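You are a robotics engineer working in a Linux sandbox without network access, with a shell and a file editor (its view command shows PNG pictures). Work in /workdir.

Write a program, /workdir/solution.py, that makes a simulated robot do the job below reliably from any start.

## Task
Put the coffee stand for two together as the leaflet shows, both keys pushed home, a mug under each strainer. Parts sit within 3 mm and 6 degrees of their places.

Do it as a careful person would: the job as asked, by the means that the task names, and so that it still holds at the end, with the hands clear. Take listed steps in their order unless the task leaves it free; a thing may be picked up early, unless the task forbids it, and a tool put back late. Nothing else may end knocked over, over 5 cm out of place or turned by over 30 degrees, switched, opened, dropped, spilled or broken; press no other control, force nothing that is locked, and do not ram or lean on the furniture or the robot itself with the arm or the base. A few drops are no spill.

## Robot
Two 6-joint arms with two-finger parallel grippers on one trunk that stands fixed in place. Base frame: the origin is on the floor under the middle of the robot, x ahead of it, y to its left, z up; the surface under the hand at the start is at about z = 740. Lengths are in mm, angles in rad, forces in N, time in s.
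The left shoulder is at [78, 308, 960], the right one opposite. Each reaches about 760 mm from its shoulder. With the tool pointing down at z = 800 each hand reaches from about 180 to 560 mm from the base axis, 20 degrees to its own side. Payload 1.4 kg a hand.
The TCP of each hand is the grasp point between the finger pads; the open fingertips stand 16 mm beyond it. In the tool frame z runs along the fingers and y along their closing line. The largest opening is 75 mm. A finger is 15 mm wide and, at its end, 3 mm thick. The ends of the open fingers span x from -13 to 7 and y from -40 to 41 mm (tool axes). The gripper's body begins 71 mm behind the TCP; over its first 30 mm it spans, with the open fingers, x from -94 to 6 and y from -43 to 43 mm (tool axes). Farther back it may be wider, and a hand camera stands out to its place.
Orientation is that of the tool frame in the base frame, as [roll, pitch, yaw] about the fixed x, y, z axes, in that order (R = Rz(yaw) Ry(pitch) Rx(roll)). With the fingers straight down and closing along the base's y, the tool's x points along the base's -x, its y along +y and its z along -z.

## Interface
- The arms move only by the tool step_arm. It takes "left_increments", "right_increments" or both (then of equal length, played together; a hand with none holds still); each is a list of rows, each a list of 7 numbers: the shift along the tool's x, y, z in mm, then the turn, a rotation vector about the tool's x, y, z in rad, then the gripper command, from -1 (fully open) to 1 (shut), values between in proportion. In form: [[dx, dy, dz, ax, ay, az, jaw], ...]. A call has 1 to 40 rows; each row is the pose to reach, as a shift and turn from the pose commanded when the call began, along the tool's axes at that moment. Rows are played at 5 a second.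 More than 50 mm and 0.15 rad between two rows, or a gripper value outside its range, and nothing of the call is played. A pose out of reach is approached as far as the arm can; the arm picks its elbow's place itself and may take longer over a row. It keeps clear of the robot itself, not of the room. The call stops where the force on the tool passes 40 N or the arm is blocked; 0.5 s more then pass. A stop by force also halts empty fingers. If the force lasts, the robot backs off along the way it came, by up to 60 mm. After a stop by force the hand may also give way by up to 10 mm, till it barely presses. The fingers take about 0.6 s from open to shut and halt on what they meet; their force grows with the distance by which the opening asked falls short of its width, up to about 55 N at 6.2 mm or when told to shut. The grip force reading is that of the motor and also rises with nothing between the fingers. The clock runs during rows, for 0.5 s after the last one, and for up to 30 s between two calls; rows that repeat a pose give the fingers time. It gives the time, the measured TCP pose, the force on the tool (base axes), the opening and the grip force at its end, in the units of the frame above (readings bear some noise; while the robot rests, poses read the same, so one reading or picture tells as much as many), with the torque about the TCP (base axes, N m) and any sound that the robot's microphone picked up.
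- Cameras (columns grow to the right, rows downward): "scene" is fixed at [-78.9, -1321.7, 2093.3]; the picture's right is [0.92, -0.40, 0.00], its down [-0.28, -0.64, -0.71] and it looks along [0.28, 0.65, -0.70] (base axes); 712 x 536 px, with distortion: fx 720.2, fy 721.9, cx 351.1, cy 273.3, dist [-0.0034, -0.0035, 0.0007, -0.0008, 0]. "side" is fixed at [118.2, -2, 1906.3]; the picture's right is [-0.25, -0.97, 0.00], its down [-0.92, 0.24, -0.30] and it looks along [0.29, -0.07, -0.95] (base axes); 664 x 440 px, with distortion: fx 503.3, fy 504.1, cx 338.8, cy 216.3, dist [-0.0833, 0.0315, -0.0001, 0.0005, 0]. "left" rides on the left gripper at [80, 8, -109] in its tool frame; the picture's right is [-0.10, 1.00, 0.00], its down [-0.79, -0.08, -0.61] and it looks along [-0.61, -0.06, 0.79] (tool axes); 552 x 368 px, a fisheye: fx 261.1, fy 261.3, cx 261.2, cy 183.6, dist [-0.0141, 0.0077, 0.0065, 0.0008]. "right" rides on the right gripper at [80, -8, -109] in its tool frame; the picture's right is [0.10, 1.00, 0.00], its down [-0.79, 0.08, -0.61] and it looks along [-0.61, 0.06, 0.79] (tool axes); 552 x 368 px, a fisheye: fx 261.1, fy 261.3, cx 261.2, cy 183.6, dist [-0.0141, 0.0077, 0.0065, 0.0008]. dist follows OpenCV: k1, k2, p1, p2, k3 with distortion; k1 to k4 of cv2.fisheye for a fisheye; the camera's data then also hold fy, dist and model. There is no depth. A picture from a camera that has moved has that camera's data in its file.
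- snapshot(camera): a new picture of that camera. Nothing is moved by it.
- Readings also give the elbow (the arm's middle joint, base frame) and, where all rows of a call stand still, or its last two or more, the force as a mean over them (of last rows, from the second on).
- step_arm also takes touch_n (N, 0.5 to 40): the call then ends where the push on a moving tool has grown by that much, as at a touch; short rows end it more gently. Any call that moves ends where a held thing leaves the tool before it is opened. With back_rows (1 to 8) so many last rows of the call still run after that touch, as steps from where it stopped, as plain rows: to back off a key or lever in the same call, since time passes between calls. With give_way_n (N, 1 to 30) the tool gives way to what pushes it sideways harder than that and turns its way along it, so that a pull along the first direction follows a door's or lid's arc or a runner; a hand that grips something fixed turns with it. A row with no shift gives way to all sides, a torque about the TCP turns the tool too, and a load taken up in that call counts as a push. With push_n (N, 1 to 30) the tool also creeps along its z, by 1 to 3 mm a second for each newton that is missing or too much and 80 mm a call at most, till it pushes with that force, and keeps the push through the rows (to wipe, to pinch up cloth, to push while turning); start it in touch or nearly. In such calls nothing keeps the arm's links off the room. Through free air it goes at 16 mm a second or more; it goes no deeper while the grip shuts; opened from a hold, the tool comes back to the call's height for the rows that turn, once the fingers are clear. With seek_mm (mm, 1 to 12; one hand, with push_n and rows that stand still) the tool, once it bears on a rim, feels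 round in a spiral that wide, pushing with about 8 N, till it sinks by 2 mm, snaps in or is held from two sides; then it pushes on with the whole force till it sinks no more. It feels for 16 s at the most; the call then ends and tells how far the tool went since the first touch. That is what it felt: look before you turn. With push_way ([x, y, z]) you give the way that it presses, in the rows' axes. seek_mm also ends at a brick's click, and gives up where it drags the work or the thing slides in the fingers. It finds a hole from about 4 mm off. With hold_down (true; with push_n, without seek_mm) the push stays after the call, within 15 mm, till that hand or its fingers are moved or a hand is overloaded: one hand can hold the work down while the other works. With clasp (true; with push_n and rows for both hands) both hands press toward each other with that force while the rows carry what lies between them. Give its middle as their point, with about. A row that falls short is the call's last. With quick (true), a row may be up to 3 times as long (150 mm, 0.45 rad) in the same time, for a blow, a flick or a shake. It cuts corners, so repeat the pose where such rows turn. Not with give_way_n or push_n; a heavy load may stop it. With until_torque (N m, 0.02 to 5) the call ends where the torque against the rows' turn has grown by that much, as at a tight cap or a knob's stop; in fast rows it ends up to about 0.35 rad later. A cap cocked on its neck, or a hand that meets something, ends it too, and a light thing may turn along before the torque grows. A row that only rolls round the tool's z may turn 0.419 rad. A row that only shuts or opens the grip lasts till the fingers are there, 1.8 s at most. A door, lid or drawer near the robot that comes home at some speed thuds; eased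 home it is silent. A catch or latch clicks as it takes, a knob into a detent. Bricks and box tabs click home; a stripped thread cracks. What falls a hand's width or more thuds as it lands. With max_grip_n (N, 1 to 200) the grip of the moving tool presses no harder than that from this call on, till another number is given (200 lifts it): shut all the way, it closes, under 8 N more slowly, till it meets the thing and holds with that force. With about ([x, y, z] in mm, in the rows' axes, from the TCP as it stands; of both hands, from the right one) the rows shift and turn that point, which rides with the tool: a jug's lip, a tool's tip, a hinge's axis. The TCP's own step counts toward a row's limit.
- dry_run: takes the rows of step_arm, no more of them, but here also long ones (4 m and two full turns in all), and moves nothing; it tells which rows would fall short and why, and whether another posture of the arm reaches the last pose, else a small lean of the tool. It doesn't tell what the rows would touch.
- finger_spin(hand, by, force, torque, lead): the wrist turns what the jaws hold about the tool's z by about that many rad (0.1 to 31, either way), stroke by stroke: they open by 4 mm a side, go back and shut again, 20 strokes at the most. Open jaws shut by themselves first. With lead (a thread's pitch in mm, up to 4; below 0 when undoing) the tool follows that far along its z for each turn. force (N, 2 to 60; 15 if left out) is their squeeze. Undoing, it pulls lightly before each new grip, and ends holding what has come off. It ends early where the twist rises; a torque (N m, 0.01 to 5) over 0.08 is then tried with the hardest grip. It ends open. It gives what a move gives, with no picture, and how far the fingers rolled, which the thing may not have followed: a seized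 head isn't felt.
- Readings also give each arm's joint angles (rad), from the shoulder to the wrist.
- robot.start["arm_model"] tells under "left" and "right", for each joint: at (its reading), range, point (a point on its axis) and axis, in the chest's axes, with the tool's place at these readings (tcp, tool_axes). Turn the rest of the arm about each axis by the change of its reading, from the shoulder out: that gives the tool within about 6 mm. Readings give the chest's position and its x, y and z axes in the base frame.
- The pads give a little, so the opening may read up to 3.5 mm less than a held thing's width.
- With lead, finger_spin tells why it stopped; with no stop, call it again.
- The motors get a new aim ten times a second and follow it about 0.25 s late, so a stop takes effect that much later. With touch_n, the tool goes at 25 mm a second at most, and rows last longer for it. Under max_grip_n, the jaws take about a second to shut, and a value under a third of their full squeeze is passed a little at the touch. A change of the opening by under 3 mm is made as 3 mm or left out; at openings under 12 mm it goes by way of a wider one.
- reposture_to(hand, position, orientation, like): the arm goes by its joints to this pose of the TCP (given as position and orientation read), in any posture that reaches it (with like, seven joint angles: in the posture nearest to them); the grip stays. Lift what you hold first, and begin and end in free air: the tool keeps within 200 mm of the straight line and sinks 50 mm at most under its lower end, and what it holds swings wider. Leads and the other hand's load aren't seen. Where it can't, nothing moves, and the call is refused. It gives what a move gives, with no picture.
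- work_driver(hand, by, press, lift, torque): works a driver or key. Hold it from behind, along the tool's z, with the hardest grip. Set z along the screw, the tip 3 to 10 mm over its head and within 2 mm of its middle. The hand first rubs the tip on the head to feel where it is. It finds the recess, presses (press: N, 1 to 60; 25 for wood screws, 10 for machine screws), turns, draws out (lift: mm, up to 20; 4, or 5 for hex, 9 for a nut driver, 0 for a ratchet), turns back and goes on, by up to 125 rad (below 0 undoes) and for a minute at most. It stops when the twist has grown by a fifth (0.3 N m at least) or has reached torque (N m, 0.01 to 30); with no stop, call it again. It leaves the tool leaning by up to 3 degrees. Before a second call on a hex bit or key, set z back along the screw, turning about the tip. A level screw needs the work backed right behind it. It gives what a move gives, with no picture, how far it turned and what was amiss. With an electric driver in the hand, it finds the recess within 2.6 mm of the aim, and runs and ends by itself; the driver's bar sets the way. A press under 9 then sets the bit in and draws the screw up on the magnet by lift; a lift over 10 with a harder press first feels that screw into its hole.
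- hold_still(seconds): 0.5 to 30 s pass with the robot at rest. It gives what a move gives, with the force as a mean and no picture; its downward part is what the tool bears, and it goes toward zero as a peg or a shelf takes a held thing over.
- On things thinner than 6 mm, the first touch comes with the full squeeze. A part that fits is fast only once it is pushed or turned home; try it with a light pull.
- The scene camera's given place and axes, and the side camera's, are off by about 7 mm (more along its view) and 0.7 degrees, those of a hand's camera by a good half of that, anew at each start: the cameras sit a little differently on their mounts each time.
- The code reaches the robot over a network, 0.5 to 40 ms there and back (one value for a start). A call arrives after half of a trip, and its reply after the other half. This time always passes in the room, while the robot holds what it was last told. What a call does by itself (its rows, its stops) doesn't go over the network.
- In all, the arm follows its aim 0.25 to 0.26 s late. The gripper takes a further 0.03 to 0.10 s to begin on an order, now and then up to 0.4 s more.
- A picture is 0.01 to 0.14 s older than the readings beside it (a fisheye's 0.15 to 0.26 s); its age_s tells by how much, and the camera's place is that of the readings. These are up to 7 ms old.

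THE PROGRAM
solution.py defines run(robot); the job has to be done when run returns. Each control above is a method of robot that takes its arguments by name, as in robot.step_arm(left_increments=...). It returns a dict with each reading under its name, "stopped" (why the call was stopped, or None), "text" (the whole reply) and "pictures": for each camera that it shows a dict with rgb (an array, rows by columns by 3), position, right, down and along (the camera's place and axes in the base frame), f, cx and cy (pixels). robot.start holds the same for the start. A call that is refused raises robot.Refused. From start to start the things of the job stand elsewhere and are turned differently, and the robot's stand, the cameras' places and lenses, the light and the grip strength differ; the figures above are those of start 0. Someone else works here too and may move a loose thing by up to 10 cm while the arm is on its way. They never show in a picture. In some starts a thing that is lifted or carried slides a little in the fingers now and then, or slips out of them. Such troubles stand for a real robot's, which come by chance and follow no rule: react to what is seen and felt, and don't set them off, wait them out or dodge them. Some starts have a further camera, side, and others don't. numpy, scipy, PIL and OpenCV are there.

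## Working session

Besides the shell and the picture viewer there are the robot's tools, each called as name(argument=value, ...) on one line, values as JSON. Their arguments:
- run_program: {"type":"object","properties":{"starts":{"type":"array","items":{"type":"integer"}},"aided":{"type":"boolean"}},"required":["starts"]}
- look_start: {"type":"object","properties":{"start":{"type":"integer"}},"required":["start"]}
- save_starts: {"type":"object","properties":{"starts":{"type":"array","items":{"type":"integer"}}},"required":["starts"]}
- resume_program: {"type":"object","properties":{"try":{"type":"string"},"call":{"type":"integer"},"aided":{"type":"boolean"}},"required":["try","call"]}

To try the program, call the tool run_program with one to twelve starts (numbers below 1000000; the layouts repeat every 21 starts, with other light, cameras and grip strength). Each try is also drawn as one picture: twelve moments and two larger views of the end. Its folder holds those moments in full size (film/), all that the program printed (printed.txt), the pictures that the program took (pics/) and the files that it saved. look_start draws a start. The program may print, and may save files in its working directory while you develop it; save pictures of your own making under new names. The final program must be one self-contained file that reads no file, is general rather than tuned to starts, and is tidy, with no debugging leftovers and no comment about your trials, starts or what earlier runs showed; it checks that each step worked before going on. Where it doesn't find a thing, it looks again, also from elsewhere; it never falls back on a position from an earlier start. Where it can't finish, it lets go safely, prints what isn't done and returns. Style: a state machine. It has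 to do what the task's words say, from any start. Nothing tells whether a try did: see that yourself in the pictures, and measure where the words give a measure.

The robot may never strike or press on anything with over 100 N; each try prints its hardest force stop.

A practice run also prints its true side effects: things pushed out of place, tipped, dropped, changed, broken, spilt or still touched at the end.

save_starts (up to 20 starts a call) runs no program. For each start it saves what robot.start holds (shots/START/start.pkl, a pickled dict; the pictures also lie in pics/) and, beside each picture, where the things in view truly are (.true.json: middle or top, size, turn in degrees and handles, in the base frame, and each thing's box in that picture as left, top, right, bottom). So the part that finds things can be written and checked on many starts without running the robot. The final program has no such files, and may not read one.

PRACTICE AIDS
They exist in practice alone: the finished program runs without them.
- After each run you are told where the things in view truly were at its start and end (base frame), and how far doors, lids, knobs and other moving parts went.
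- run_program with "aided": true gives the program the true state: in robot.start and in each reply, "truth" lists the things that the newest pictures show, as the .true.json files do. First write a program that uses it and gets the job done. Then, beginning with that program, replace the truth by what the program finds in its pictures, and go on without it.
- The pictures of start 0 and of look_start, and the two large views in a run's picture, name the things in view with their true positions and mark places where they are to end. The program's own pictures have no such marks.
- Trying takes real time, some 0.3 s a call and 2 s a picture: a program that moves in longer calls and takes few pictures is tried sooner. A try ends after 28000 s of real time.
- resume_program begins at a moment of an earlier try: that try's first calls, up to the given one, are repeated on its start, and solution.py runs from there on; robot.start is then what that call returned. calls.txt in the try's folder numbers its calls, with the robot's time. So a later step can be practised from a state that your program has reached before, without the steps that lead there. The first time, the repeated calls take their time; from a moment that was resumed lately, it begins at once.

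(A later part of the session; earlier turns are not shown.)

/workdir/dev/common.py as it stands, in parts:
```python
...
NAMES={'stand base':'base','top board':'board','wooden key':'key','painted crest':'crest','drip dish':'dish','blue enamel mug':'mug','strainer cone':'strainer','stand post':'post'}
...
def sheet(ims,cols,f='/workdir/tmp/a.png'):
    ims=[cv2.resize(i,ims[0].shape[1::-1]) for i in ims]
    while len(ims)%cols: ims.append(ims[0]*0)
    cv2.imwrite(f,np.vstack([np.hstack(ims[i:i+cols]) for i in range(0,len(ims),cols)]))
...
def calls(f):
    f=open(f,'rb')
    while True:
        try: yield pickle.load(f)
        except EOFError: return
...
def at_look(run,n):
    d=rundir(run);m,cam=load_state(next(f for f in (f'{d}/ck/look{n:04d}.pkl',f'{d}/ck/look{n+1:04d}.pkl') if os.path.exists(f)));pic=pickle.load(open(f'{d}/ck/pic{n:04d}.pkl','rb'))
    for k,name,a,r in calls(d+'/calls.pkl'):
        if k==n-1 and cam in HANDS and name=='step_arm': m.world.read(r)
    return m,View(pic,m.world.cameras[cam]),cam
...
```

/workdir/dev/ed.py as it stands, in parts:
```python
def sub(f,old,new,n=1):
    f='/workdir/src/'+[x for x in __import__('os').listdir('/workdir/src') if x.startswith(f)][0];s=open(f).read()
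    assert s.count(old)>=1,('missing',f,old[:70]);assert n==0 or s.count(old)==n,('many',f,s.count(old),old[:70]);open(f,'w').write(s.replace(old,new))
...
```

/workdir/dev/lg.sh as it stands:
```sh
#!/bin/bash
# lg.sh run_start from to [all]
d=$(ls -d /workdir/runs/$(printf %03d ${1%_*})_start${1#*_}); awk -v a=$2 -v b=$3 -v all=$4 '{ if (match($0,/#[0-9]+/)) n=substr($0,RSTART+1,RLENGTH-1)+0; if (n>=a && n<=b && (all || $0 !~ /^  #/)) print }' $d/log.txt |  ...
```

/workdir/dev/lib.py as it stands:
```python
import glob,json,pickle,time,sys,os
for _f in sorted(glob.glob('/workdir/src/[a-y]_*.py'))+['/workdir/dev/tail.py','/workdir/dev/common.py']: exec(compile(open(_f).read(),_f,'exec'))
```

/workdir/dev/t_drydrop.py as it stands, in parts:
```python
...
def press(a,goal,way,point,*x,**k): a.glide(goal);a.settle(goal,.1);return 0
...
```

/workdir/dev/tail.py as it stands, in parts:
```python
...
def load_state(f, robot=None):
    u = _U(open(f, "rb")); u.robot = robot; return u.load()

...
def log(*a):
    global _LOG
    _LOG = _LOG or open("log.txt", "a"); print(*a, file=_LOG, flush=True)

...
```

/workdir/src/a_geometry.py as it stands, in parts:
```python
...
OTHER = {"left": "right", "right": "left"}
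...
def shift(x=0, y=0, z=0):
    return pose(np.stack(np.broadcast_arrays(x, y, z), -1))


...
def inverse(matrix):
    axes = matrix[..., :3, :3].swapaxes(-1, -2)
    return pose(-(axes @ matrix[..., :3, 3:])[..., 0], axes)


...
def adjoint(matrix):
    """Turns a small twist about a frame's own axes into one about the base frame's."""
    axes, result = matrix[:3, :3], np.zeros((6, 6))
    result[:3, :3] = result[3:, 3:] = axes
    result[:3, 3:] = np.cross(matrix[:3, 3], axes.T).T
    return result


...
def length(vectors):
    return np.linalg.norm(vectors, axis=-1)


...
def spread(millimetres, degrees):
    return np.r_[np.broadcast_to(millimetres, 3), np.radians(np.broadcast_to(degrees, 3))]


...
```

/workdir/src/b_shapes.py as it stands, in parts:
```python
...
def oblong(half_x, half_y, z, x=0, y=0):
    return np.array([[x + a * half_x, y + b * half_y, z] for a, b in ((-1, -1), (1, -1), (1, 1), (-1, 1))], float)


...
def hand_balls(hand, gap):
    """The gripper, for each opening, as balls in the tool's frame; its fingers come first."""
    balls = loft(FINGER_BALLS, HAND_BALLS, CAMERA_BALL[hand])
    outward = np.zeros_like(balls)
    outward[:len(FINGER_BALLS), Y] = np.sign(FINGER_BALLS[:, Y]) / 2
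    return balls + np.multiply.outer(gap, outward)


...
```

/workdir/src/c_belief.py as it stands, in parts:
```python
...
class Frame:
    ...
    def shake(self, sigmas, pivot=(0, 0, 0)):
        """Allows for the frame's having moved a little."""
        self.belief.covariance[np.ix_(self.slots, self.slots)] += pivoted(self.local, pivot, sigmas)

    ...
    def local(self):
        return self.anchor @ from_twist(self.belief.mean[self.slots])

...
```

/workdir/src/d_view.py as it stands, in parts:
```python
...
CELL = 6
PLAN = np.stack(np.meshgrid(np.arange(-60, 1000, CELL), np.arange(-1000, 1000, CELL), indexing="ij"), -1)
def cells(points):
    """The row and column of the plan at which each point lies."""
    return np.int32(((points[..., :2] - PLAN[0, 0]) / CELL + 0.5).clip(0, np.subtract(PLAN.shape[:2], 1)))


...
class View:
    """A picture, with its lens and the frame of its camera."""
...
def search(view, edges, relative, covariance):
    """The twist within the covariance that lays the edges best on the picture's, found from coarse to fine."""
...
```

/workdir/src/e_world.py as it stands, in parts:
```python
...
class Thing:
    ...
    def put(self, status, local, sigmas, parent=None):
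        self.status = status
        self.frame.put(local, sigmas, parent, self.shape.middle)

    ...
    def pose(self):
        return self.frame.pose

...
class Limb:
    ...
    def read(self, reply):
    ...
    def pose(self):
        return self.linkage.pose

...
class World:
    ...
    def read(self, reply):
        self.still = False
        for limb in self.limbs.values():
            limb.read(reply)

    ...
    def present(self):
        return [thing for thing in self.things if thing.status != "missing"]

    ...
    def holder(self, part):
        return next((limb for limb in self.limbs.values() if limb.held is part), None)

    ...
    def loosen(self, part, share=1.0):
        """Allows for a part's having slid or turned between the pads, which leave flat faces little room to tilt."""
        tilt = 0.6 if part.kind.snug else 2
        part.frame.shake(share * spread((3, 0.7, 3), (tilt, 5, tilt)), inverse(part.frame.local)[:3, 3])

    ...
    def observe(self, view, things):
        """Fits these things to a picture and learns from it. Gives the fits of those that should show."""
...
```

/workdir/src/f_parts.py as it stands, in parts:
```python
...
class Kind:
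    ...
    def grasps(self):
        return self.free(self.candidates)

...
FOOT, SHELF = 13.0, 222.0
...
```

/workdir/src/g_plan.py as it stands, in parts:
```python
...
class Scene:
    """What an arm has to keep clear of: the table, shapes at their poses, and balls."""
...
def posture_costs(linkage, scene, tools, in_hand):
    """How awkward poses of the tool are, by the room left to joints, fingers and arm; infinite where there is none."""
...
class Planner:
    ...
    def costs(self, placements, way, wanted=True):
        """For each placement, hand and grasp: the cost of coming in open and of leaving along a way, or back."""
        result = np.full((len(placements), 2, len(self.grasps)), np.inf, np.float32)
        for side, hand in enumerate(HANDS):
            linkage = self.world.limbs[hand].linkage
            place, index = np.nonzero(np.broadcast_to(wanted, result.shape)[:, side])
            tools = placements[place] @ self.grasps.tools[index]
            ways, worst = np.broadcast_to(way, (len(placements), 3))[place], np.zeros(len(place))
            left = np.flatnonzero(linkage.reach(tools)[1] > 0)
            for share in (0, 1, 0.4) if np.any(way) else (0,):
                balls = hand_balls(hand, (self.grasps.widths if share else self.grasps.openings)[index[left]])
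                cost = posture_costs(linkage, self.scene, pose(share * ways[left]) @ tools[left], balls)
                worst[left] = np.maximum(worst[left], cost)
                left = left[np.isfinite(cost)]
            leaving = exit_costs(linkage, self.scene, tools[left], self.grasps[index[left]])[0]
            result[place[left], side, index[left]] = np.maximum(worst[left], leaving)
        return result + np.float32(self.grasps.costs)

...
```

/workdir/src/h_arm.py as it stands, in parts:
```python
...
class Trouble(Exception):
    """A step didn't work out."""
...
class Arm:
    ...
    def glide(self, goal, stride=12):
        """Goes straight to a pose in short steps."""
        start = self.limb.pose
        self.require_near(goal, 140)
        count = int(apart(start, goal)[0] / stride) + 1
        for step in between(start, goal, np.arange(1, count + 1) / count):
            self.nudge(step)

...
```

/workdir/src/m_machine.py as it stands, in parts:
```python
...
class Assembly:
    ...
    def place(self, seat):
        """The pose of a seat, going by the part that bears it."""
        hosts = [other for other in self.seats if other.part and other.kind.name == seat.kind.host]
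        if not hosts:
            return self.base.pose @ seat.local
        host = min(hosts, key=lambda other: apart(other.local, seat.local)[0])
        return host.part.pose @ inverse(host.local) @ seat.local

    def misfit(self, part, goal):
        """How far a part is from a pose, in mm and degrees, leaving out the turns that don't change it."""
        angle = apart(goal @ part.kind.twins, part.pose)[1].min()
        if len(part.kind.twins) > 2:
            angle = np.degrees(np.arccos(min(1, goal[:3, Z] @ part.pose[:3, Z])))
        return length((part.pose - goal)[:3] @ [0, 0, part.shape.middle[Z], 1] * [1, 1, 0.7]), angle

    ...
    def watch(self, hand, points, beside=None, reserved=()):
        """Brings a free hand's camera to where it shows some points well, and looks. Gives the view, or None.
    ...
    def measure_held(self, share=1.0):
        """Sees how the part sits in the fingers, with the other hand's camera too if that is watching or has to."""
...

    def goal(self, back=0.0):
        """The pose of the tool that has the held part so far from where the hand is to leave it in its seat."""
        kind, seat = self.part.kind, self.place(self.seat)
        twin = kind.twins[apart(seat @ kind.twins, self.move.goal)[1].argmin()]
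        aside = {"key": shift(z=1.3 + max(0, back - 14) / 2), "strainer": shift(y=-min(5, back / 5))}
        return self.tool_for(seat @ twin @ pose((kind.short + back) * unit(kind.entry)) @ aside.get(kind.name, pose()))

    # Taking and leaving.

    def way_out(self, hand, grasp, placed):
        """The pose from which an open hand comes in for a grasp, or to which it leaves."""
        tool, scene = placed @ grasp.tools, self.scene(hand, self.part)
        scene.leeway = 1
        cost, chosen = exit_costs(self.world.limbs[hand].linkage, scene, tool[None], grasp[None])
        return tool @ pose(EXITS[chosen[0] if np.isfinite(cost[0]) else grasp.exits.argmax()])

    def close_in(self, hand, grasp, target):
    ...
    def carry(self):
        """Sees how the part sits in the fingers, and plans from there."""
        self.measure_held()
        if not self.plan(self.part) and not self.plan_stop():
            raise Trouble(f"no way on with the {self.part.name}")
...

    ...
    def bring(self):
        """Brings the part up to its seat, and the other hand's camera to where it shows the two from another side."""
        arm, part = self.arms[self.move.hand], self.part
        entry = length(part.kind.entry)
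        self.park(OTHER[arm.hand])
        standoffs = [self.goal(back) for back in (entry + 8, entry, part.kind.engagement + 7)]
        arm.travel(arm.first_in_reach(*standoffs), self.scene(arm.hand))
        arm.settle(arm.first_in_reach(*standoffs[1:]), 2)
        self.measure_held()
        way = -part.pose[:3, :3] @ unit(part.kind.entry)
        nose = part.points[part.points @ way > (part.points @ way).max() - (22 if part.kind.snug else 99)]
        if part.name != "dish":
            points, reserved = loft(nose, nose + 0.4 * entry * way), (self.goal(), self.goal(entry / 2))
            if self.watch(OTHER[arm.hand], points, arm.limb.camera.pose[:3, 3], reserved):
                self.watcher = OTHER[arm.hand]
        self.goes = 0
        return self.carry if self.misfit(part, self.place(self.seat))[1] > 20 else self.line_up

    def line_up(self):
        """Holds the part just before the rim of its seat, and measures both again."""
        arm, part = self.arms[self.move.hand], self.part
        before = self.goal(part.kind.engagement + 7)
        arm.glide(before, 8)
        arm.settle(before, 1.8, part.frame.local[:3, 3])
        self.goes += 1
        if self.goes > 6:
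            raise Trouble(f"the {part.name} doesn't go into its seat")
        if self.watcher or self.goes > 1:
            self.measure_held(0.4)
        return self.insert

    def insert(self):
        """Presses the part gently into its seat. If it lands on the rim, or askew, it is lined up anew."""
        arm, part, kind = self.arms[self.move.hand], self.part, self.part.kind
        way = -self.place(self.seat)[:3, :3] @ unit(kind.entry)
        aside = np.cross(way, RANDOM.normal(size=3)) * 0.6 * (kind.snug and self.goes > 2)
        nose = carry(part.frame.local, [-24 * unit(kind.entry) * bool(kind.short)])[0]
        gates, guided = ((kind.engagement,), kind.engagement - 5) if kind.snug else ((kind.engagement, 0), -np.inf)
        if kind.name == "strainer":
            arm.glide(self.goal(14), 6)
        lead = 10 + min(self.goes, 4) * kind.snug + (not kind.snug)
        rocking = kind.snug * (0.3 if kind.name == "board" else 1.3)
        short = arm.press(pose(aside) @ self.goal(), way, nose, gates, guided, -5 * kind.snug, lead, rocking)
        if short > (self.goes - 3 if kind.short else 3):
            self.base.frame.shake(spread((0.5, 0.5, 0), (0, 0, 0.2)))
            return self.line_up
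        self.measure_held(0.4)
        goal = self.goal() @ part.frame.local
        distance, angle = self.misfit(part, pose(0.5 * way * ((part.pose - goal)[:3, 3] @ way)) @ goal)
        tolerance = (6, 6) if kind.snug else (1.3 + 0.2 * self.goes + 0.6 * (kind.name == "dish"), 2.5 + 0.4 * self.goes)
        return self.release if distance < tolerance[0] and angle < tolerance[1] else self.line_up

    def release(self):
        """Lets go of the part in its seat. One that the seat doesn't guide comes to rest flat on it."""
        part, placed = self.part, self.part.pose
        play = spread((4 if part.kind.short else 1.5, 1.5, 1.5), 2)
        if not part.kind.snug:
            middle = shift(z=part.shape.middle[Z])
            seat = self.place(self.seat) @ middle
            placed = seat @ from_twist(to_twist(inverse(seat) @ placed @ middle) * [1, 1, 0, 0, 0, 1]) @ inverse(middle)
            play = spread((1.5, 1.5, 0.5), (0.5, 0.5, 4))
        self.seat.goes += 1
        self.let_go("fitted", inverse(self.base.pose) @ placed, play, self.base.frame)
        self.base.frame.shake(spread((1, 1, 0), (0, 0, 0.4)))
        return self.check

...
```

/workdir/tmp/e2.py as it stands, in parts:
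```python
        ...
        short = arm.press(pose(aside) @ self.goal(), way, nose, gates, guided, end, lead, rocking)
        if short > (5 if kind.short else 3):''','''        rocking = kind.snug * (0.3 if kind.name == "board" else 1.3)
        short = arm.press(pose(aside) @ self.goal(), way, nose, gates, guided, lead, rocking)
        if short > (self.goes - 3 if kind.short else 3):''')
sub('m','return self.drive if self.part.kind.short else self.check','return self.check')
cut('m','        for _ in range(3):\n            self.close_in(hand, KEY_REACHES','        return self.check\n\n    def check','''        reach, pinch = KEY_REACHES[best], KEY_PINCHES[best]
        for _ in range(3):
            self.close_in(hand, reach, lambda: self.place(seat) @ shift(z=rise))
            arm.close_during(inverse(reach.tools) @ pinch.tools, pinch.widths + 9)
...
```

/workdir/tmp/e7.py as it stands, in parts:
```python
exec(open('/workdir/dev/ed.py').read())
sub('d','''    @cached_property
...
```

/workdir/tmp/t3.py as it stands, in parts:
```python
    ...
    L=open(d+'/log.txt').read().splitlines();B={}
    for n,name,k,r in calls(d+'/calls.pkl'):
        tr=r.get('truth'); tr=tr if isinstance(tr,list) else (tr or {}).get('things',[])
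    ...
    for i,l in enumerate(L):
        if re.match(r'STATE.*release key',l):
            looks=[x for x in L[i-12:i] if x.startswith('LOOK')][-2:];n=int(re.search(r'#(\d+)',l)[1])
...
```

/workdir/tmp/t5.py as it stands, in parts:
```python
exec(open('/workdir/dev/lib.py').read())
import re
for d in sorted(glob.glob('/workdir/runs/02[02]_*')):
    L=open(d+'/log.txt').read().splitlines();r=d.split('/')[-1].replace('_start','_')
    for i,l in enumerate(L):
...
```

```bash
cd /workdir; export OMP_NUM_THREADS=1; cp -r src src_bak9; cat dev/ed.py; cat > tmp/e1.py <<'E'
exec(open('/workdir/dev/ed.py').read())
sub('g','''            for share in (0, 1, 0.4) if np.any(way) else (0,):
                balls = hand_balls(hand, (self.grasps.widths if share else self.grasps.openings)[index[left]])
''','''            shut = [(share, self.grasps.widths) for share in (1, 0, 0.4) if np.any(way)]
            for share, gaps in [(0, self.grasps.openings), *shut]:
                balls = hand_balls(hand, gaps[index[left]])
''')
sub('m','''    # Taking and leaving.
''','''    def require_room(self):
        """Makes sure that the hand can take the part into its seat as it now sits in the fingers."""
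        limb, scene = self.world.holder(self.part), Scene([thing for thing in self.world.present() if thing is not self.part])
        tools, scene.leeway = np.array([self.goal(), self.goal(self.part.kind.engagement + 7)]), 1.8
        room = np.isfinite(posture_costs(limb.linkage, scene, tools, hand_balls(limb.hand, limb.gap))).all()
        if not room or self.misfit(self.part, self.place(self.seat))[1] > 20:
            raise Trouble(f"the {self.part.name} has shifted in the fingers")

    def sway(self, sigma):
        """Takes the stand to be upright, give or take a lean along its length, which the play in its joints allows."""
        belief = self.world.belief
        twists = np.zeros(len(belief.mean))
        for seat in self.seats:
            if seat.part and seat.kind.snug:
                seat.part.put("fitted", seat.local, spread(0.5, 0.15), self.base.frame)
                tipping = adjoint(shift(z=20)) @ np.eye(6)[4] / (SHELF - FOOT - 27)
                twists[seat.part.frame.slots] = tipping if seat.kind.name == "post" else adjoint(inverse(seat.local))[:, X]
        belief.covariance += sigma ** 2 * np.outer(twists, twists)

    # Taking and leaving.
''')
sub('m','''            if self.watch(OTHER[arm.hand], points, arm.limb.camera.pose[:3, 3], reserved):
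                self.watcher = OTHER[arm.hand]
        self.goes = 0
        return self.carry if self.misfit(part, self.place(self.seat))[1] > 20 else self.line_up
''','''            self.world.loosen(part, bool(part.kind.short))
            if self.watch(OTHER[arm.hand], points, arm.limb.camera.pose[:3, 3], reserved):
                self.watcher = OTHER[arm.hand]
        self.goes = 0
        self.require_room()
        return self.line_up
''')
sub('m','''            self.measure_held(0.4)
        return self.insert
''','''            self.measure_held(0.4)
            self.require_room()
        return self.insert
''')
sub('m','''        if short > (self.goes - 3 if kind.short else 3):
            self.base.frame.shake(spread((0.5, 0.5, 0), (0, 0, 0.2)))
            return self.line_up
        self.measure_held(0.4)
''','''        if short > (5 if kind.short else 3):
            self.base.frame.shake(spread((0.5, 0.5, 0), (0, 0, 0.2)))
            return self.line_up
        if kind.short:
            return self.feed
        self.measure_held(0.4)
''')
sub('m','''    def release(self):
''','''    def feed(self):
        """A key that rubs makes the stand lean away. Feeds it on by as much, and lets the stand come upright again."""
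        arm, part, upright = self.arms[self.move.hand], self.part, self.place(self.seat)
        way = upright[:3, X]
        try:
            for go in range(3):
                self.sway(6)
                self.measure_held(0.4)
                lean = (self.place(self.seat) - upright)[:3, 3] @ way
                lack = (self.place(self.seat) - part.pose)[:3, 3] @ way - part.kind.short
                distance, angle = self.misfit(part, upright @ shift(lean - lack - part.kind.short))
                if go == 2 or not -2 < lack < 9:
                    break
                arm.press(pose(lack * way) @ arm.limb.pose, way, (0, 0, 0), guided=np.inf, lead=10 + min(self.goes, 4))
        finally:
            self.sway(0)
        if lean > 3:
            arm.glide(pose((1 - lean) * way) @ arm.limb.pose, 3)
        return self.release if lack < min(self.goes, 4) and distance < 6 and angle < 7 else self.line_up

    def release(self):
''')
E
python3 tmp/e1.py; cat > tmp/t6.py <<'E'
exec(open('/workdir/dev/lib.py').read())
import re
for d in sorted(glob.glob('/workdir/runs/02[02]_*')):
    L=open(d+'/log.txt').read().splitlines();r=d.split('/')[-1].replace('_start','_');B={}
    for n,name,k,rr in calls(d+'/calls.pkl'):
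        tr=rr.get('truth'); tr=tr if isinstance(tr,list) else (tr or {}).get('things',[])
        b={NAMES.get(t['name']):np.array(t['centre']) for t in tr}
        if 'board' in b and 'base' in b: B[n]=length((b['board']-b['base'])[:2])
    for i,l in enumerate(L):
        if re.match(r'STATE.*release key',l):
            ns=[int(re.search(r'#(\d+)',x)[1]) for x in L[i-12:i] if x.startswith('LOOK')][-2:];tx=abs(float(re.search(r'TRUTH \[\s*(\S+)',L[i-1])[1]))
            m,v,cam=at_look(r,ns[0]);w=m.world;up=m.place(m.seat);way=up[:3,0];m.sway(6);out=[]
            for n in ns:
                pic=pickle.load(open(f'{d}/ck/pic{n:04d}.pkl','rb'));c=cam if n==ns[0] else OTHER[cam];v=View(pic,w.cameras[c])
                f=w.observe(v,[t for t in w.present() if t.shape.clear]);out+=[f'{t.name[:3]}{q.quality:.2f}' for t,q in f.items() if t.name in('post','board') or t is m.part]
            lean=(m.place(m.seat)-up)[:3,3]@way;lack=(m.place(m.seat)-m.part.pose)[:3,3]@way-17
            print(r,ns,'true lean %.0f lack %.0f | est lean %.1f lack %.1f'%(B[ns[1]],tx+B[ns[1]]-142,lean,lack),np.round(m.misfit(m.part,up@shift(lean-lack-17)),1),*out)
E
python3 tmp/t6.py
```

```text
def sub(f,old,new,n=1):
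    f='/workdir/src/'+[x for x in __import__('os').listdir('/workdir/src') if x.startswith(f)][0];s=open(f).read()
    assert s.count(old)>=1,('missing',f,old[:70]);assert n==0 or s.count(old)==n,('many',f,s.count(old),old[:70]);open(f,'w').write(s.replace(old,new))
def cut(f,a,b,new):
    f='/workdir/src/'+[x for x in __import__('os').listdir('/workdir/src') if x.startswith(f)][0];s=open(f).read()
    assert s.count(a)==1,('start',s.count(a),a);i=s.index(a);j=s.index(b,i+1) if b else len(s);open(f,'w').write(s[:i]+new+s[j:])
020_22 [784, 785] true lean 9 lack 6 | est lean 9.5 lack 5.3 [0.6 2.3] boa0.70 key0.58 pos0.67 boa0.75 pos0.81 key0.58
020_22 [926, 927] true lean 1 lack -5 | est lean 0.1 lack -6.3 [1.  0.4] boa0.69 pos0.71 key0.81 boa0.85 pos0.72 key0.76
020_23 [796, 797] true lean 6 lack -1 | est lean 5.8 lack -0.7 [0.6 1.1] boa0.71 pos0.73 key0.46 pos0.76 boa0.70 pos0.72 pos0.70 key0.70
020_23 [941, 942] true lean 0 lack -6 | est lean 0.4 lack -6.1 [0.3 0.3] boa0.66 pos0.74 key0.68 boa0.76 pos0.80 key0.67
020_24 [743, 744] true lean 1 lack -5 | est lean -0.0 lack -5.6 [0.8 0.5] boa0.72 pos0.71 key0.63 boa0.79 pos0.80 key0.65
020_24 [880, 881] true lean 1 lack -5 | est lean -0.6 lack -7.0 [0.1 0.2] boa0.71 pos0.70 key0.68 pos0.76 boa0.67 pos0.67 pos0.56 key0.50
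020_26 [735, 736] true lean 0 lack -6 | est lean 0.2 lack -5.7 [1.  0.5] boa0.82 pos0.86 key0.86 pos0.93 boa0.71 pos0.67 pos0.72 key0.68
020_26 [880, 881] true lean 0 lack -5 | est lean 0.2 lack -5.3 [0.6 0.4] boa0.67 pos0.68 key0.59 pos0.68 boa0.81 pos0.75 pos0.74 key0.84
020_27 [673, 674] true lean 0 lack -6 | est lean -0.2 lack -6.6 [0.8 0.3] boa0.68 pos0.70 key0.66 boa0.76 pos0.70 pos0.63 key0.71
020_27 [818, 819] true lean 0 lack -8 | est lean 0.3 lack -7.7 [0.5 0.6] boa0.70 pos0.82 key0.62 boa0.74 pos0.67 pos0.76 key0.61
020_30 [681, 682] true lean 2 lack -4 | est lean 1.4 lack -4.9 [1.3 0.5] boa0.70 pos0.80 key0.60 boa0.73 pos0.74 key0.75 pos0.82
020_30 [767, 768] true lean 0 lack -8 | est lean 0.3 lack -8.0 [0.6 0.8] boa0.66 pos0.72 key0.65 boa0.75 pos0.78 key0.70
020_31 [724, 725] true lean 7 lack 2 | est lean 7.3 lack 1.7 [0.8 1.8] boa0.60 pos0.60 key0.55 boa0.71 pos0.79 key0.79
020_31 [859, 860] true lean 1 lack -4 | est lean 0.7 lack -5.6 [1.1 0.8] boa0.65 pos0.68 key0.75 pos0.72 boa0.77 key0.67
020_32 [720, 721] true lean 0 lack -6 | est lean 0.0 lack -6.4 [0.6 1.3] boa0.70 pos0.79 key0.66 boa0.81 pos0.80 key0.74
020_35 [823, 824] true lean 1 lack -6 | est lean 0.3 lack -6.9 [0.5 0.9] boa0.73 pos0.69 key0.45 pos0.56 boa0.71 pos0.72 pos0.68 key0.53
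020_35 [951, 952] true lean 1 lack -4 | est lean 0.5 lack -5.0 [0.7 0.6] boa0.76 key0.54 pos0.82 boa0.79 pos0.62 pos0.81 key0.68
020_36 [768, 769] true lean 1 lack -6 | est lean 0.1 lack -7.2 [1.2 0.4] boa0.71 key0.72 pos0.73 boa0.76 pos0.80 key0.53
020_36 [854, 855] true lean 0 lack -6 | est lean 0.0 lack -5.7 [0.6 0.8] boa0.73 pos0.79 key0.85 boa0.75 pos0.66 pos0.72 key0.73
020_39 [1091, 1092] true lean 1 lack -4 | est lean 0.0 lack -5.3 [0.7 0.3] boa0.72 key0.73 boa0.72 pos0.78 key0.65
020_39 [1230, 1231] true lean 6 lack 0 | est lean 5.7 lack -0.5 [0.8 1.2] boa0.75 pos0.83 key0.69 boa0.75 pos0.69 key0.59
022_1 [740, 741] true lean 7 lack 1 | est lean 7.9 lack 1.9 [0.6 1.7] boa0.68 key0.61 pos0.69 pos0.83 boa0.75 key0.70
022_1 [892, 893] true lean 8 lack 2 | est lean 8.4 lack 2.3 [0.8 0.8] boa0.65 key0.44 pos0.73 pos0.80 boa0.77 key0.69
022_2 [706, 707] true lean 1 lack -5 | est lean 0.8 lack -5.1 [1.  0.4] boa0.73 pos0.68 key0.42 pos0.68 boa0.78 key0.76
022_2 [842, 843] true lean 0 lack -6 | est lean -0.1 lack -6.3 [0.8 0.4] boa0.74 pos0.75 key0.74 boa0.75 pos0.78 key0.53
022_27 [781, 782] true lean 0 lack -8 | est lean -0.0 lack -7.9 [0.6 1. ] boa0.71 pos0.73 key0.75 boa0.73 pos0.72 pos0.65 key0.79
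022_27 [917, 918] true lean 0 lack -6 | est lean 0.2 lack -5.9 [1.3 0.2] boa0.72 pos0.80 key0.72 pos0.71 boa0.80 key0.78
022_32 [737, 738] true lean 0 lack -4 | est lean 0.2 lack -5.0 [1.  1.3] boa0.76 pos0.81 key0.51 boa0.86 pos0.70 key0.75
022_32 [891, 892] true lean 9 lack 8 | est lean 9.7 lack 2.9 [2.3 0.9] boa0.74 pos0.67 key0.46 pos0.77 boa0.67 key0.51
022_38 [824, 825] true lean 1 lack -7 | est lean 0.3 lack -7.9 [0.8 0.7] boa0.72 pos0.66 key0.64 boa0.77 pos0.71 key0.67
022_38 [988, 989] true lean 6 lack 6 | est lean 6.9 lack 7.1 [2.6 2.9] boa0.68 key0.70 boa0.79 pos0.75 pos0.61 key0.83
022_38 [1270, 1271] true lean 7 lack 8 | est lean -11.4 lack -9.4 [4.  2.6] key0.69 boa0.47 boa0.57 pos0.16 pos0.29 key0.49
022_40 [828, 829] true lean 1 lack -5 | est lean 1.1 lack -4.5 [1.4 0.5] boa0.75 pos0.74 key0.48 pos0.58 boa0.69 pos0.72 pos0.71 key0.73
022_40 [971, 972] true lean 6 lack 0 | est lean 6.6 lack 0.3 [1.  0.7] boa0.57 pos0.63 key0.57 pos0.82 boa0.81 key0.71
022_41 [720, 721] true lean 1 lack -6 | est lean 1.0 lack -6.5 [0.9 0.7] boa0.76 pos0.82 key0.75 boa0.62 pos0.62 key0.59
022_41 [867, 868] true lean 1 lack -5 | est lean -0.2 lack -6.8 [0.7 0.3] boa0.71 pos0.68 key0.59 pos0.61 boa0.75 pos0.70 pos0.65 key0.74
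022_43 [882, 883] true lean 9 lack 6 | est lean 10.1 lack 6.8 [1.2 4. ] boa0.68 key0.58 pos0.62 pos0.77 boa0.63
022_43 [1028, 1029] true lean 1 lack -5 | est lean 0.4 lack -6.0 [0.7 0.3] boa0.64 pos0.72 key0.63 boa0.73 pos0.82 key0.68
022_45 [811, 812] true lean 3 lack -4 | est lean 3.6 lack -3.3 [1.5 0.6] boa0.76 key0.70 pos0.87 boa0.73 pos0.81 key0.62
022_45 [1066, 1067] true lean 1 lack -6 | est lean 0.2 lack -7.5 [0.3 0.4] boa0.76 pos0.54 pos0.74 key0.77 boa0.75 pos0.75 pos0.67 key0.57
```

```bash
cd /workdir; export OMP_NUM_THREADS=1; cat > tmp/e1.py <<'E'
exec(open('/workdir/dev/ed.py').read())
sub('m','''    def sway(self, sigma):
        """Takes the stand to be upright, give or take a lean along its length, which the play in its joints allows."""
''','''    def sway(self, lean):
        """Takes the stand to lean along its length, as the play in its joints allows, by so many mm give or take as many."""
''')
sub('m','''        belief.covariance += sigma ** 2 * np.outer(twists, twists)
''','''        belief.mean += lean * twists
        belief.covariance += lean ** 2 * np.outer(twists, twists)
''')
sub('m','self.sway(6)','self.sway(4 * self.seat.local[X, X])')
E
python3 tmp/e1.py; sed -i 's/m.sway(6)/m.sway(4*m.seat.local[0,0])/' tmp/t6.py; python3 tmp/t6.py | awk '{d=$6-$12; e=$8-$14; if (d>1.5||d<-1.5||e>2||e<-2) print}'; W=220 dev/lg.sh 22_44 620 900 | grep -v "joints allow a turn about the tool's z of: [^h]*$" | head -70
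```

```text
020_24 [880, 881] true lean 1 lack -5 | est lean -0.6 lack -6.9 [0.1 0.2] boa0.71 pos0.71 key0.67 pos0.74 boa0.67 pos0.67 pos0.56 key0.49
022_32 [891, 892] true lean 9 lack 8 | est lean 9.7 lack 3.1 [2.2 0.8] boa0.74 pos0.69 key0.50 pos0.78 boa0.66 key0.47
STATE #626 t=737 real=955 carry key
LOOK #628 left 1.7s cre:0.81/136 lea:0.71/80 key:0.52/63 bas:0.62/26 key:0.36/25 | 
 key held in base [-351.6 -42.4 21.4 -0.7 1.8 -51.5] sd [1.92 1.49 1.67 1.39 1.46 0.93] off grasp [1.6 -0.4 -0.9 0. -2.1 0.1]
 TRUTH [-352. -43. 33.] yaw -51.0 tilt 0 est-truth [0.7 0.6 -1.6] base [495.0, 0.0] -90.0
PLAN key 0.0s left w24 tcp[-20.6 -4.8 21.2] z[0.28 0.25 -0.93] > seat [493.2 137.4 962.4] cost 3.0
STATE #628 t=738 real=956 bring key
DROP key at row 3 of 12 [486.9 321.2 837.8]
TROUBLE the key has left the fingers
STATE #630 t=742 real=959 recover key
STATE #630 t=742 real=959 choose key
LOOK #632 side 1.6s boa:0.75/325 lea:0.92/235 bas:0.76/81 str:0.88/67 str:0.84/64 mug:0.81/29 key:0.86/27 cre:0.86/25 mug:0.66/24 pos:0.71/19 pos:0.71/14 | key:missing>loose
 key loose in base [-721. 296.4 -0.5 -0.1 -0. 150.9] sd [3.05 1.86 3.44 3.02 3.02 3.6]
 TRUTH [-443. 67. 10.] yaw 106.0 tilt 0 est-truth [-278. 229.4 -0.5] base [495.0, 0.0] -90.0
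STATE #632 t=747 real=963 locate key
LOOK #637 left 1.5s | 
 key loose in base [-721. 296.4 -0.5 -0.1 -0. 150.9] sd [3.05 1.86 3.44 3.02 3.02 3.6]
 TRUTH [-443. 67. 10.] yaw 106.0 tilt 0 est-truth [-278. 229.4 -0.5] base [495.0, 0.0] -90.0
LOOK #640 left 1.4s | 
 key loose in base [-721. 296.4 -0.5 -0.1 -0. 150.9] sd [3.05 1.86 3.44 3.02 3.02 3.6]
 TRUTH [-443. 67. 10.] yaw 106.0 tilt 0 est-truth [-278. 229.4 -0.5] base [495.0, 0.0] -90.0
LOOK #643 left 1.5s | 
 key loose in base [-721. 296.4 -0.5 -0.1 -0. 150.9] sd [3.05 1.86 3.44 3.02 3.02 3.6]
 TRUTH [-443. 67. 10.] yaw 106.0 tilt 0 est-truth [-278. 229.4 -0.5] base [495.0, 0.0] -90.0
LOOK #650 right 2.8s boa:0.77/443 bas:0.71/219 mug:0.78/137 mug:0.82/118 pos:0.75/108 dis:0.74/54 dis:0.75/42 lea:0.69/40 | key:missing>loose
 key loose in base [-394.7 -85.2 8.8 80.9 -46.8 -46.8] sd [4.11 3.39 5.28 3.01 3.65 2.44]
 TRUTH [-403. -89. 10.] yaw -64.0 tilt 0 est-truth [-0.4 -1.2 -1.2] base [495.0, 0.0] -90.0
LOOK #655 left 3.9s key:0.34/120 cre:0.76/78 key:0.59/60 | key~664
 key loose in base [-960.1 -432.7 8.2 -81.2 45.8 -45.9] sd [4.2 3.33 20.27 2.97 5.56 2.48]
 TRUTH [-403. -89. 10.] yaw -64.0 tilt 0 est-truth [-548.6 -338.5 -1.8] base [495.0, 0.0] -90.0
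LOOK #658 left 2.0s | 
 key loose in base [-960.1 -432.7 8.2 -81.2 45.8 -45.9] sd [4.2 3.33 20.27 2.97 5.56 2.48]
 TRUTH [-403. -89. 10.] yaw -64.0 tilt 0 est-truth [-548.6 -338.5 -1.8] base [495.0, 0.0] -90.0
LOOK #661 left 1.9s | 
 key loose in base [-960.1 -432.7 8.2 -81.2 45.8 -45.9] sd [4.2 3.33 20.27 2.97 5.56 2.48]
 TRUTH [-403. -89. 10.] yaw -64.0 tilt 0 est-truth [-548.6 -338.5 -1.8] base [495.0, 0.0] -90.0
LOOK #664 left 2.5s | 
 key loose in base [-960.1 -432.7 8.2 -81.2 45.8 -45.9] sd [4.2 3.33 20.27 2.97 5.56 2.48]
 TRUTH [-403. -89. 10.] yaw -64.0 tilt 0 est-truth [-548.6 -338.5 -1.8] base [495.0, 0.0] -90.0
LOOK #668 right 2.6s pos:0.44/232 bas:0.47/162 mug:0.72/135 lea:0.79/74 str:0.78/54 dis:0.84/41 mug:0.91/28 | 
LOOK #672 right 3.3s bas:0.46/221 mug:0.76/142 mug:0.80/105 dis:0.77/86 lea:0.67/69 dis:0.79/59 boa:0.80/49 pos:0.76/28 | 
LOOK #676 right 3.3s lea:0.55/142 bas:0.72/64 | 
LOOK #682 left 2.1s lea:0.73/145 bas:0.76/43 | 
LOOK #685 left 2.8s mug:0.74/190 bas:0.54/199 pos:0.62/184 lea:0.81/101 dis:0.76/69 | key:missing>loose
 key loose in base [-705.8 -117.9 8.4 -85.3 33.8 -33.8] sd [9.72 3.35 7.61 3.05 5.14 2.73]
 TRUTH [-403. -89. 10.] yaw -64.0 tilt 0 est-truth [-296. -21.6 -1.6] base [495.0, 0.0] -90.0
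LOOK #688 left 2.3s | 
 key loose in base [-705.8 -117.9 8.4 -85.3 33.8 -33.8] sd [9.72 3.35 7.61 3.05 5.14 2.73]
 TRUTH [-403. -89. 10.] yaw -64.0 tilt 0 est-truth [-296. -21.6 -1.6] base [495.0, 0.0] -90.0
LOOK #691 left 1.6s | 
 key loose in base [-705.8 -117.9 8.4 -85.3 33.8 -33.8] sd [9.72 3.35 7.61 3.05 5.14 2.73]
 TRUTH [-403. -89. 10.] yaw -64.0 tilt 0 est-truth [-296. -21.6 -1.6] base [495.0, 0.0] -90.0
LOOK #694 left 1.7s | 
 key loose in base [-705.8 -117.9 8.4 -85.3 33.8 -33.8] sd [9.72 3.35 7.61 3.05 5.14 2.73]
 TRUTH [-403. -89. 10.] yaw -64.0 tilt 0 est-truth [-296. -21.6 -1.6] base [495.0, 0.0] -90.0
LOOK #698 left 2.8s lea:0.56/143 cre:0.85/113 key:0.62/91 bas:0.64/78 | key:missing>loose
 key loose in base [-696.6 317.4 8.5 84.7 -36.2 -36.1] sd [12.09 3.32 2.02 2.99 2.74 2.25]
 TRUTH [-443. 67. 10.] yaw 106.0 tilt 0 est-truth [-260.9 243.5 -1.5] base [495.0, 0.0] -90.0
LOOK #702 left 1.5s | 
 key loose in base [-696.6 317.4 8.5 84.7 -36.2 -36.1] sd [12.09 3.32 2.02 2.99 2.74 2.25]
 TRUTH [-443. 67. 10.] yaw 106.0 tilt 0 est-truth [-260.9 243.5 -1.5] base [495.0, 0.0] -90.0
LOOK #706 left 1.5s | 
 key loose in base [-696.6 317.4 8.5 84.7 -36.2 -36.1] sd [12.09 3.32 2.02 2.99 2.74 2.25]
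 TRUTH [-443. 67. 10.] yaw 106.0 tilt 0 est-truth [-260.9 243.5 -1.5] base [495.0, 0.0] -90.0
LOOK #710 left 1.6s | 
 key loose in base [-696.6 317.4 8.5 84.7 -36.2 -36.1] sd [12.09 3.32 2.02 2.99 2.74 2.25]
 TRUTH [-443. 67. 10.] yaw 106.0 tilt 0 est-truth [-260.9 243.5 -1.5] base [495.0, 0.0] -90.0
LOOK #715 right 2.7s pos:0.63/162 bas:0.50/142 lea:0.90/55 boa:0.79/35 | 
LOOK #721 left 3.3s lea:0.72/154 bas:0.56/82 pos:0.72/53 mug:0.78/48 dis:0.66/23 | 
LOOK #727 right 2.8s lea:0.60/102 bas:0.60/61 pos:0.74/11 | 
LOOK #731 right 3.0s lea:0.65/196 bas:0.35/127 pos:0.71/88 | 
```

```bash
cd /workdir; export OMP_NUM_THREADS=1; cat > tmp/t7.py <<'E'
exec(open('/workdir/dev/lib.py').read())
d='/workdir/runs/022_start44/'
ims=[cv2.resize(cv2.imread(d+f'ov/{n:04d}.jpg'),(736,490)) for n in (632,650,655,685,698)]
m,s=load_state(sorted(glob.glob(d+'ck/*_give_up.pkl'))[-1]);w=m.world
im=cv2.cvtColor((w.table*120+w.used*100).astype('uint8'),cv2.COLOR_GRAY2BGR)
B=m.base.pose;c=cells(carry(B,oblong(700,425,0,0,75)))[:,::-1].copy();cv2.polylines(im,[c],1,(0,0,255))
ims.append(cv2.resize(im[::-1,::-1],(736,490)))
sheet(ims,2)
E
python3 tmp/t7.py
```

```text
(no output)
```

View /workdir/tmp/a.png

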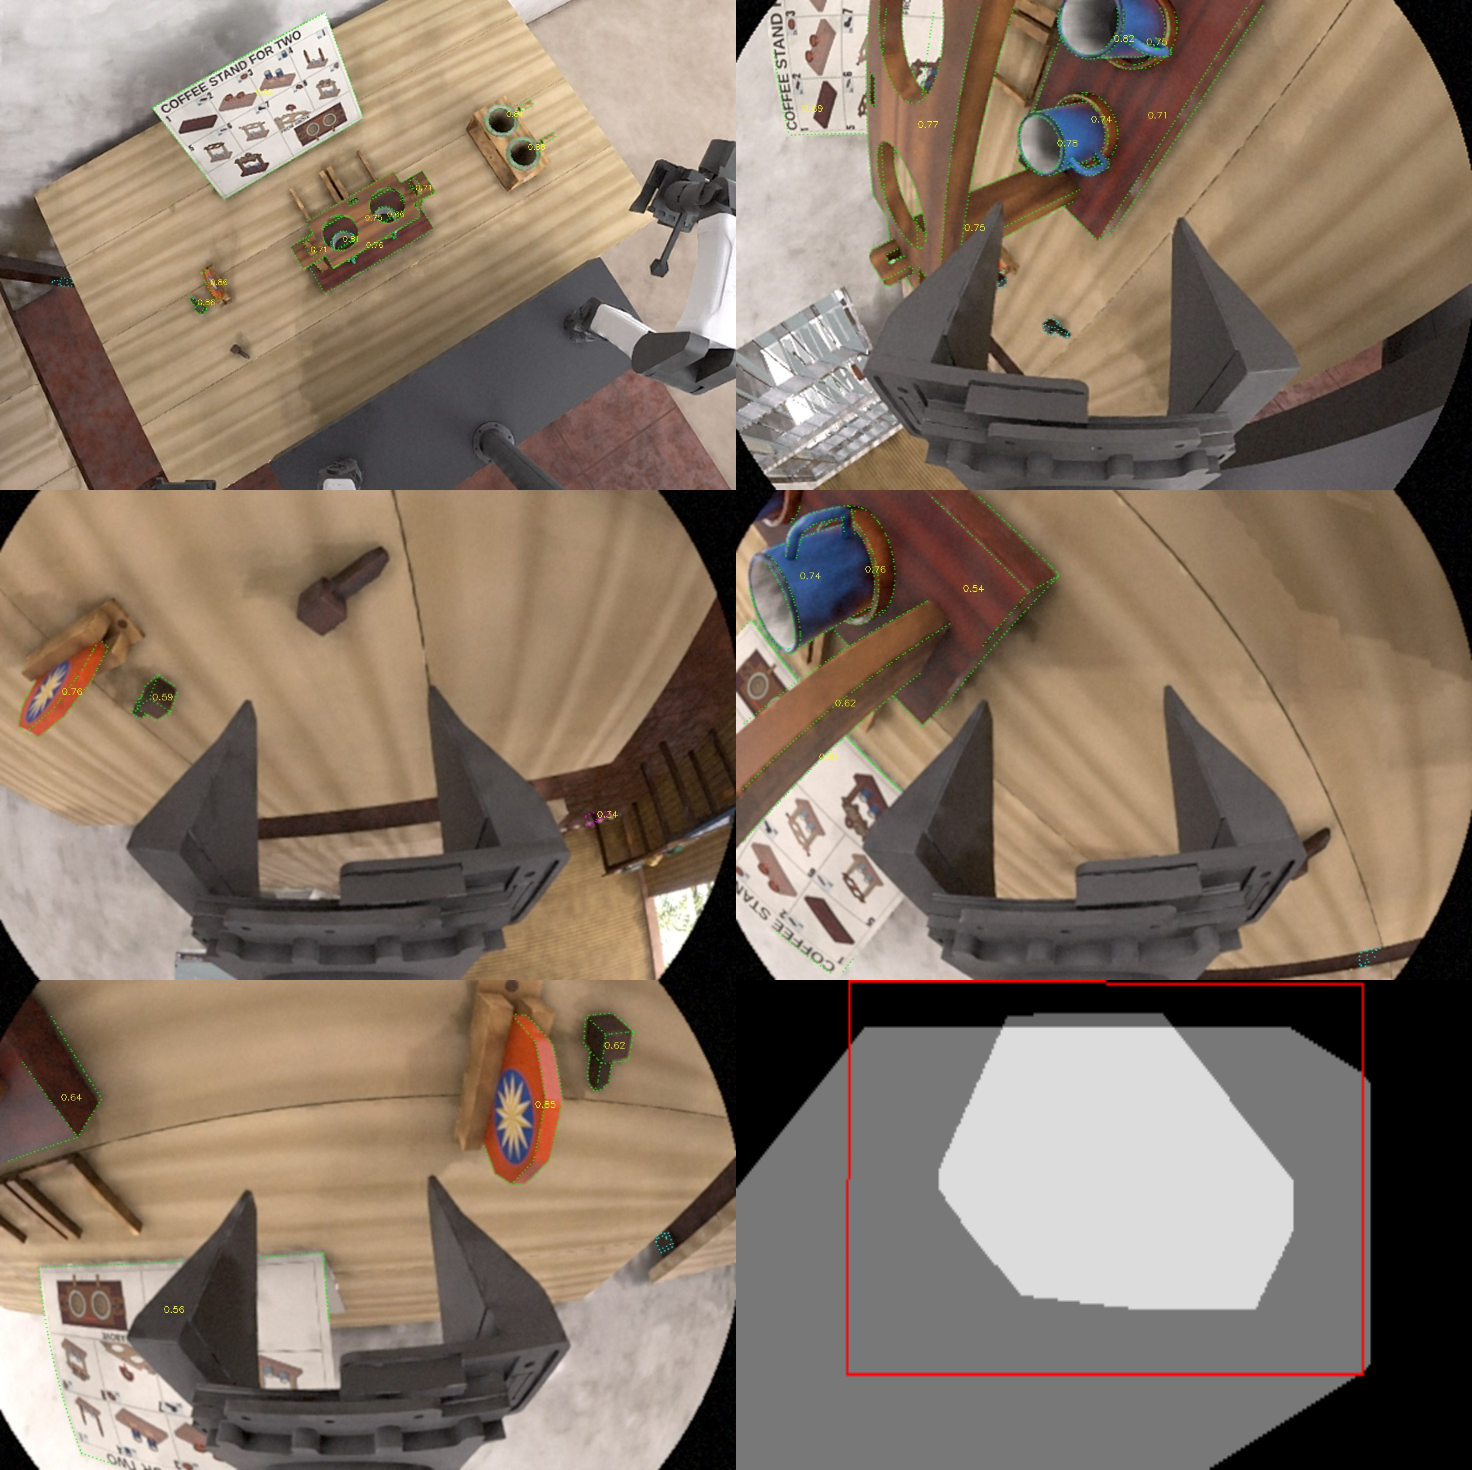

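```bash
cd /workdir; export OMP_NUM_THREADS=1; cat dev/t_spot.py; cat > tmp/t7.py <<'E'
exec(open('/workdir/dev/lib.py').read())
ims=[]
for d in sorted(glob.glob('/workdir/runs/02[02]_*')):
  fs=sorted(glob.glob(d+'/ck/*_choose.pkl'))
  for f in fs[:1]:
    m,s=load_state(f);w=m.world
    im=cv2.cvtColor((w.table*120+w.used*100).astype('uint8'),cv2.COLOR_GRAY2BGR)
    B=m.base.pose;c=np.int32((carry(B,oblong(700,425,0,0,75))[:,:2]-PLAN[0,0])/CELL)[:,::-1].copy();cv2.polylines(im,[c],1,(0,0,255))
    im=np.ascontiguousarray(im[::-1,::-1]);cv2.putText(im,d[-11:],(4,14),0,.5,(0,255,255));ims.append(im)
sheet(ims,4)
E
python3 tmp/t7.py
```

```text
# t_spot.py run_start name x y : what the detector makes of the thing there in every look that shows the place
exec(open('/workdir/dev/lib.py').read())
r,name,x,y=sys.argv[1],sys.argv[2],float(sys.argv[3]),float(sys.argv[4]);ims=[]
for f in sorted(glob.glob(rundir(r)+'/ck/pic*.pkl'))[int(os.environ.get('FROM',0)):int(os.environ.get('TO',60))]:
    n=int(f[-8:-4]);m,v,cam=at_look(r,n);w=m.world
    u=v.pixels(carry(inverse(v.frame.pose),[(x,y,770)]))
    if not v.shows(u)[0]: continue
    w.observe(v,[t for t in w.present() if t.shape.clear]);w.map_table(v)
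    t=next((t for t in w.named(name) if t.status=='missing'),None)
    if t is None: continue
    shape=t.shape;bl=w.blockers(v.frame)(t);mask=w.unexplained(v,t);lk=v.likeness[shape.colour]*mask
    poses=resting(shape,t.rests,v,lk,w.table);sc=showing(v,shape,poses,lk,5)
    out=[]
    for p in distinct(shape,poses,sc,8,100):
        p,fit=settle(v,shape,p,spread((5,5,.4),(.2,.2,6)),bl)
        if length(p[:2,3]-(x,y))<30: out.append(f'q{fit.quality:.2f} g{grounding(v,shape,p,bl):.2f} m{merit(v,shape,p,fit,bl,mask):.2f}')
    print(n,cam,u[0].round(),'dist %.0f'%length(v.frame.pose[:3,3]-(x,y,770)),'table',w.table[tuple(cells(np.array([x,y,0.])))],out)
    c=u[0];h=50;k=3;M=np.array([[k,0,k*h-k*c[0]],[0,k,k*h-k*c[1]]])
    a=cv2.warpAffine(bright(v.rgb,1),M,(2*k*h,2*k*h));b=cv2.warpAffine(np.uint8(255*lk),M,(2*k*h,2*k*h))
    cv2.putText(a,str(n),(4,16),0,.55,(0,255,255),1);ims+=[a,cv2.cvtColor(b,cv2.COLOR_GRAY2BGR)]
sheet(ims[:24],6)
```

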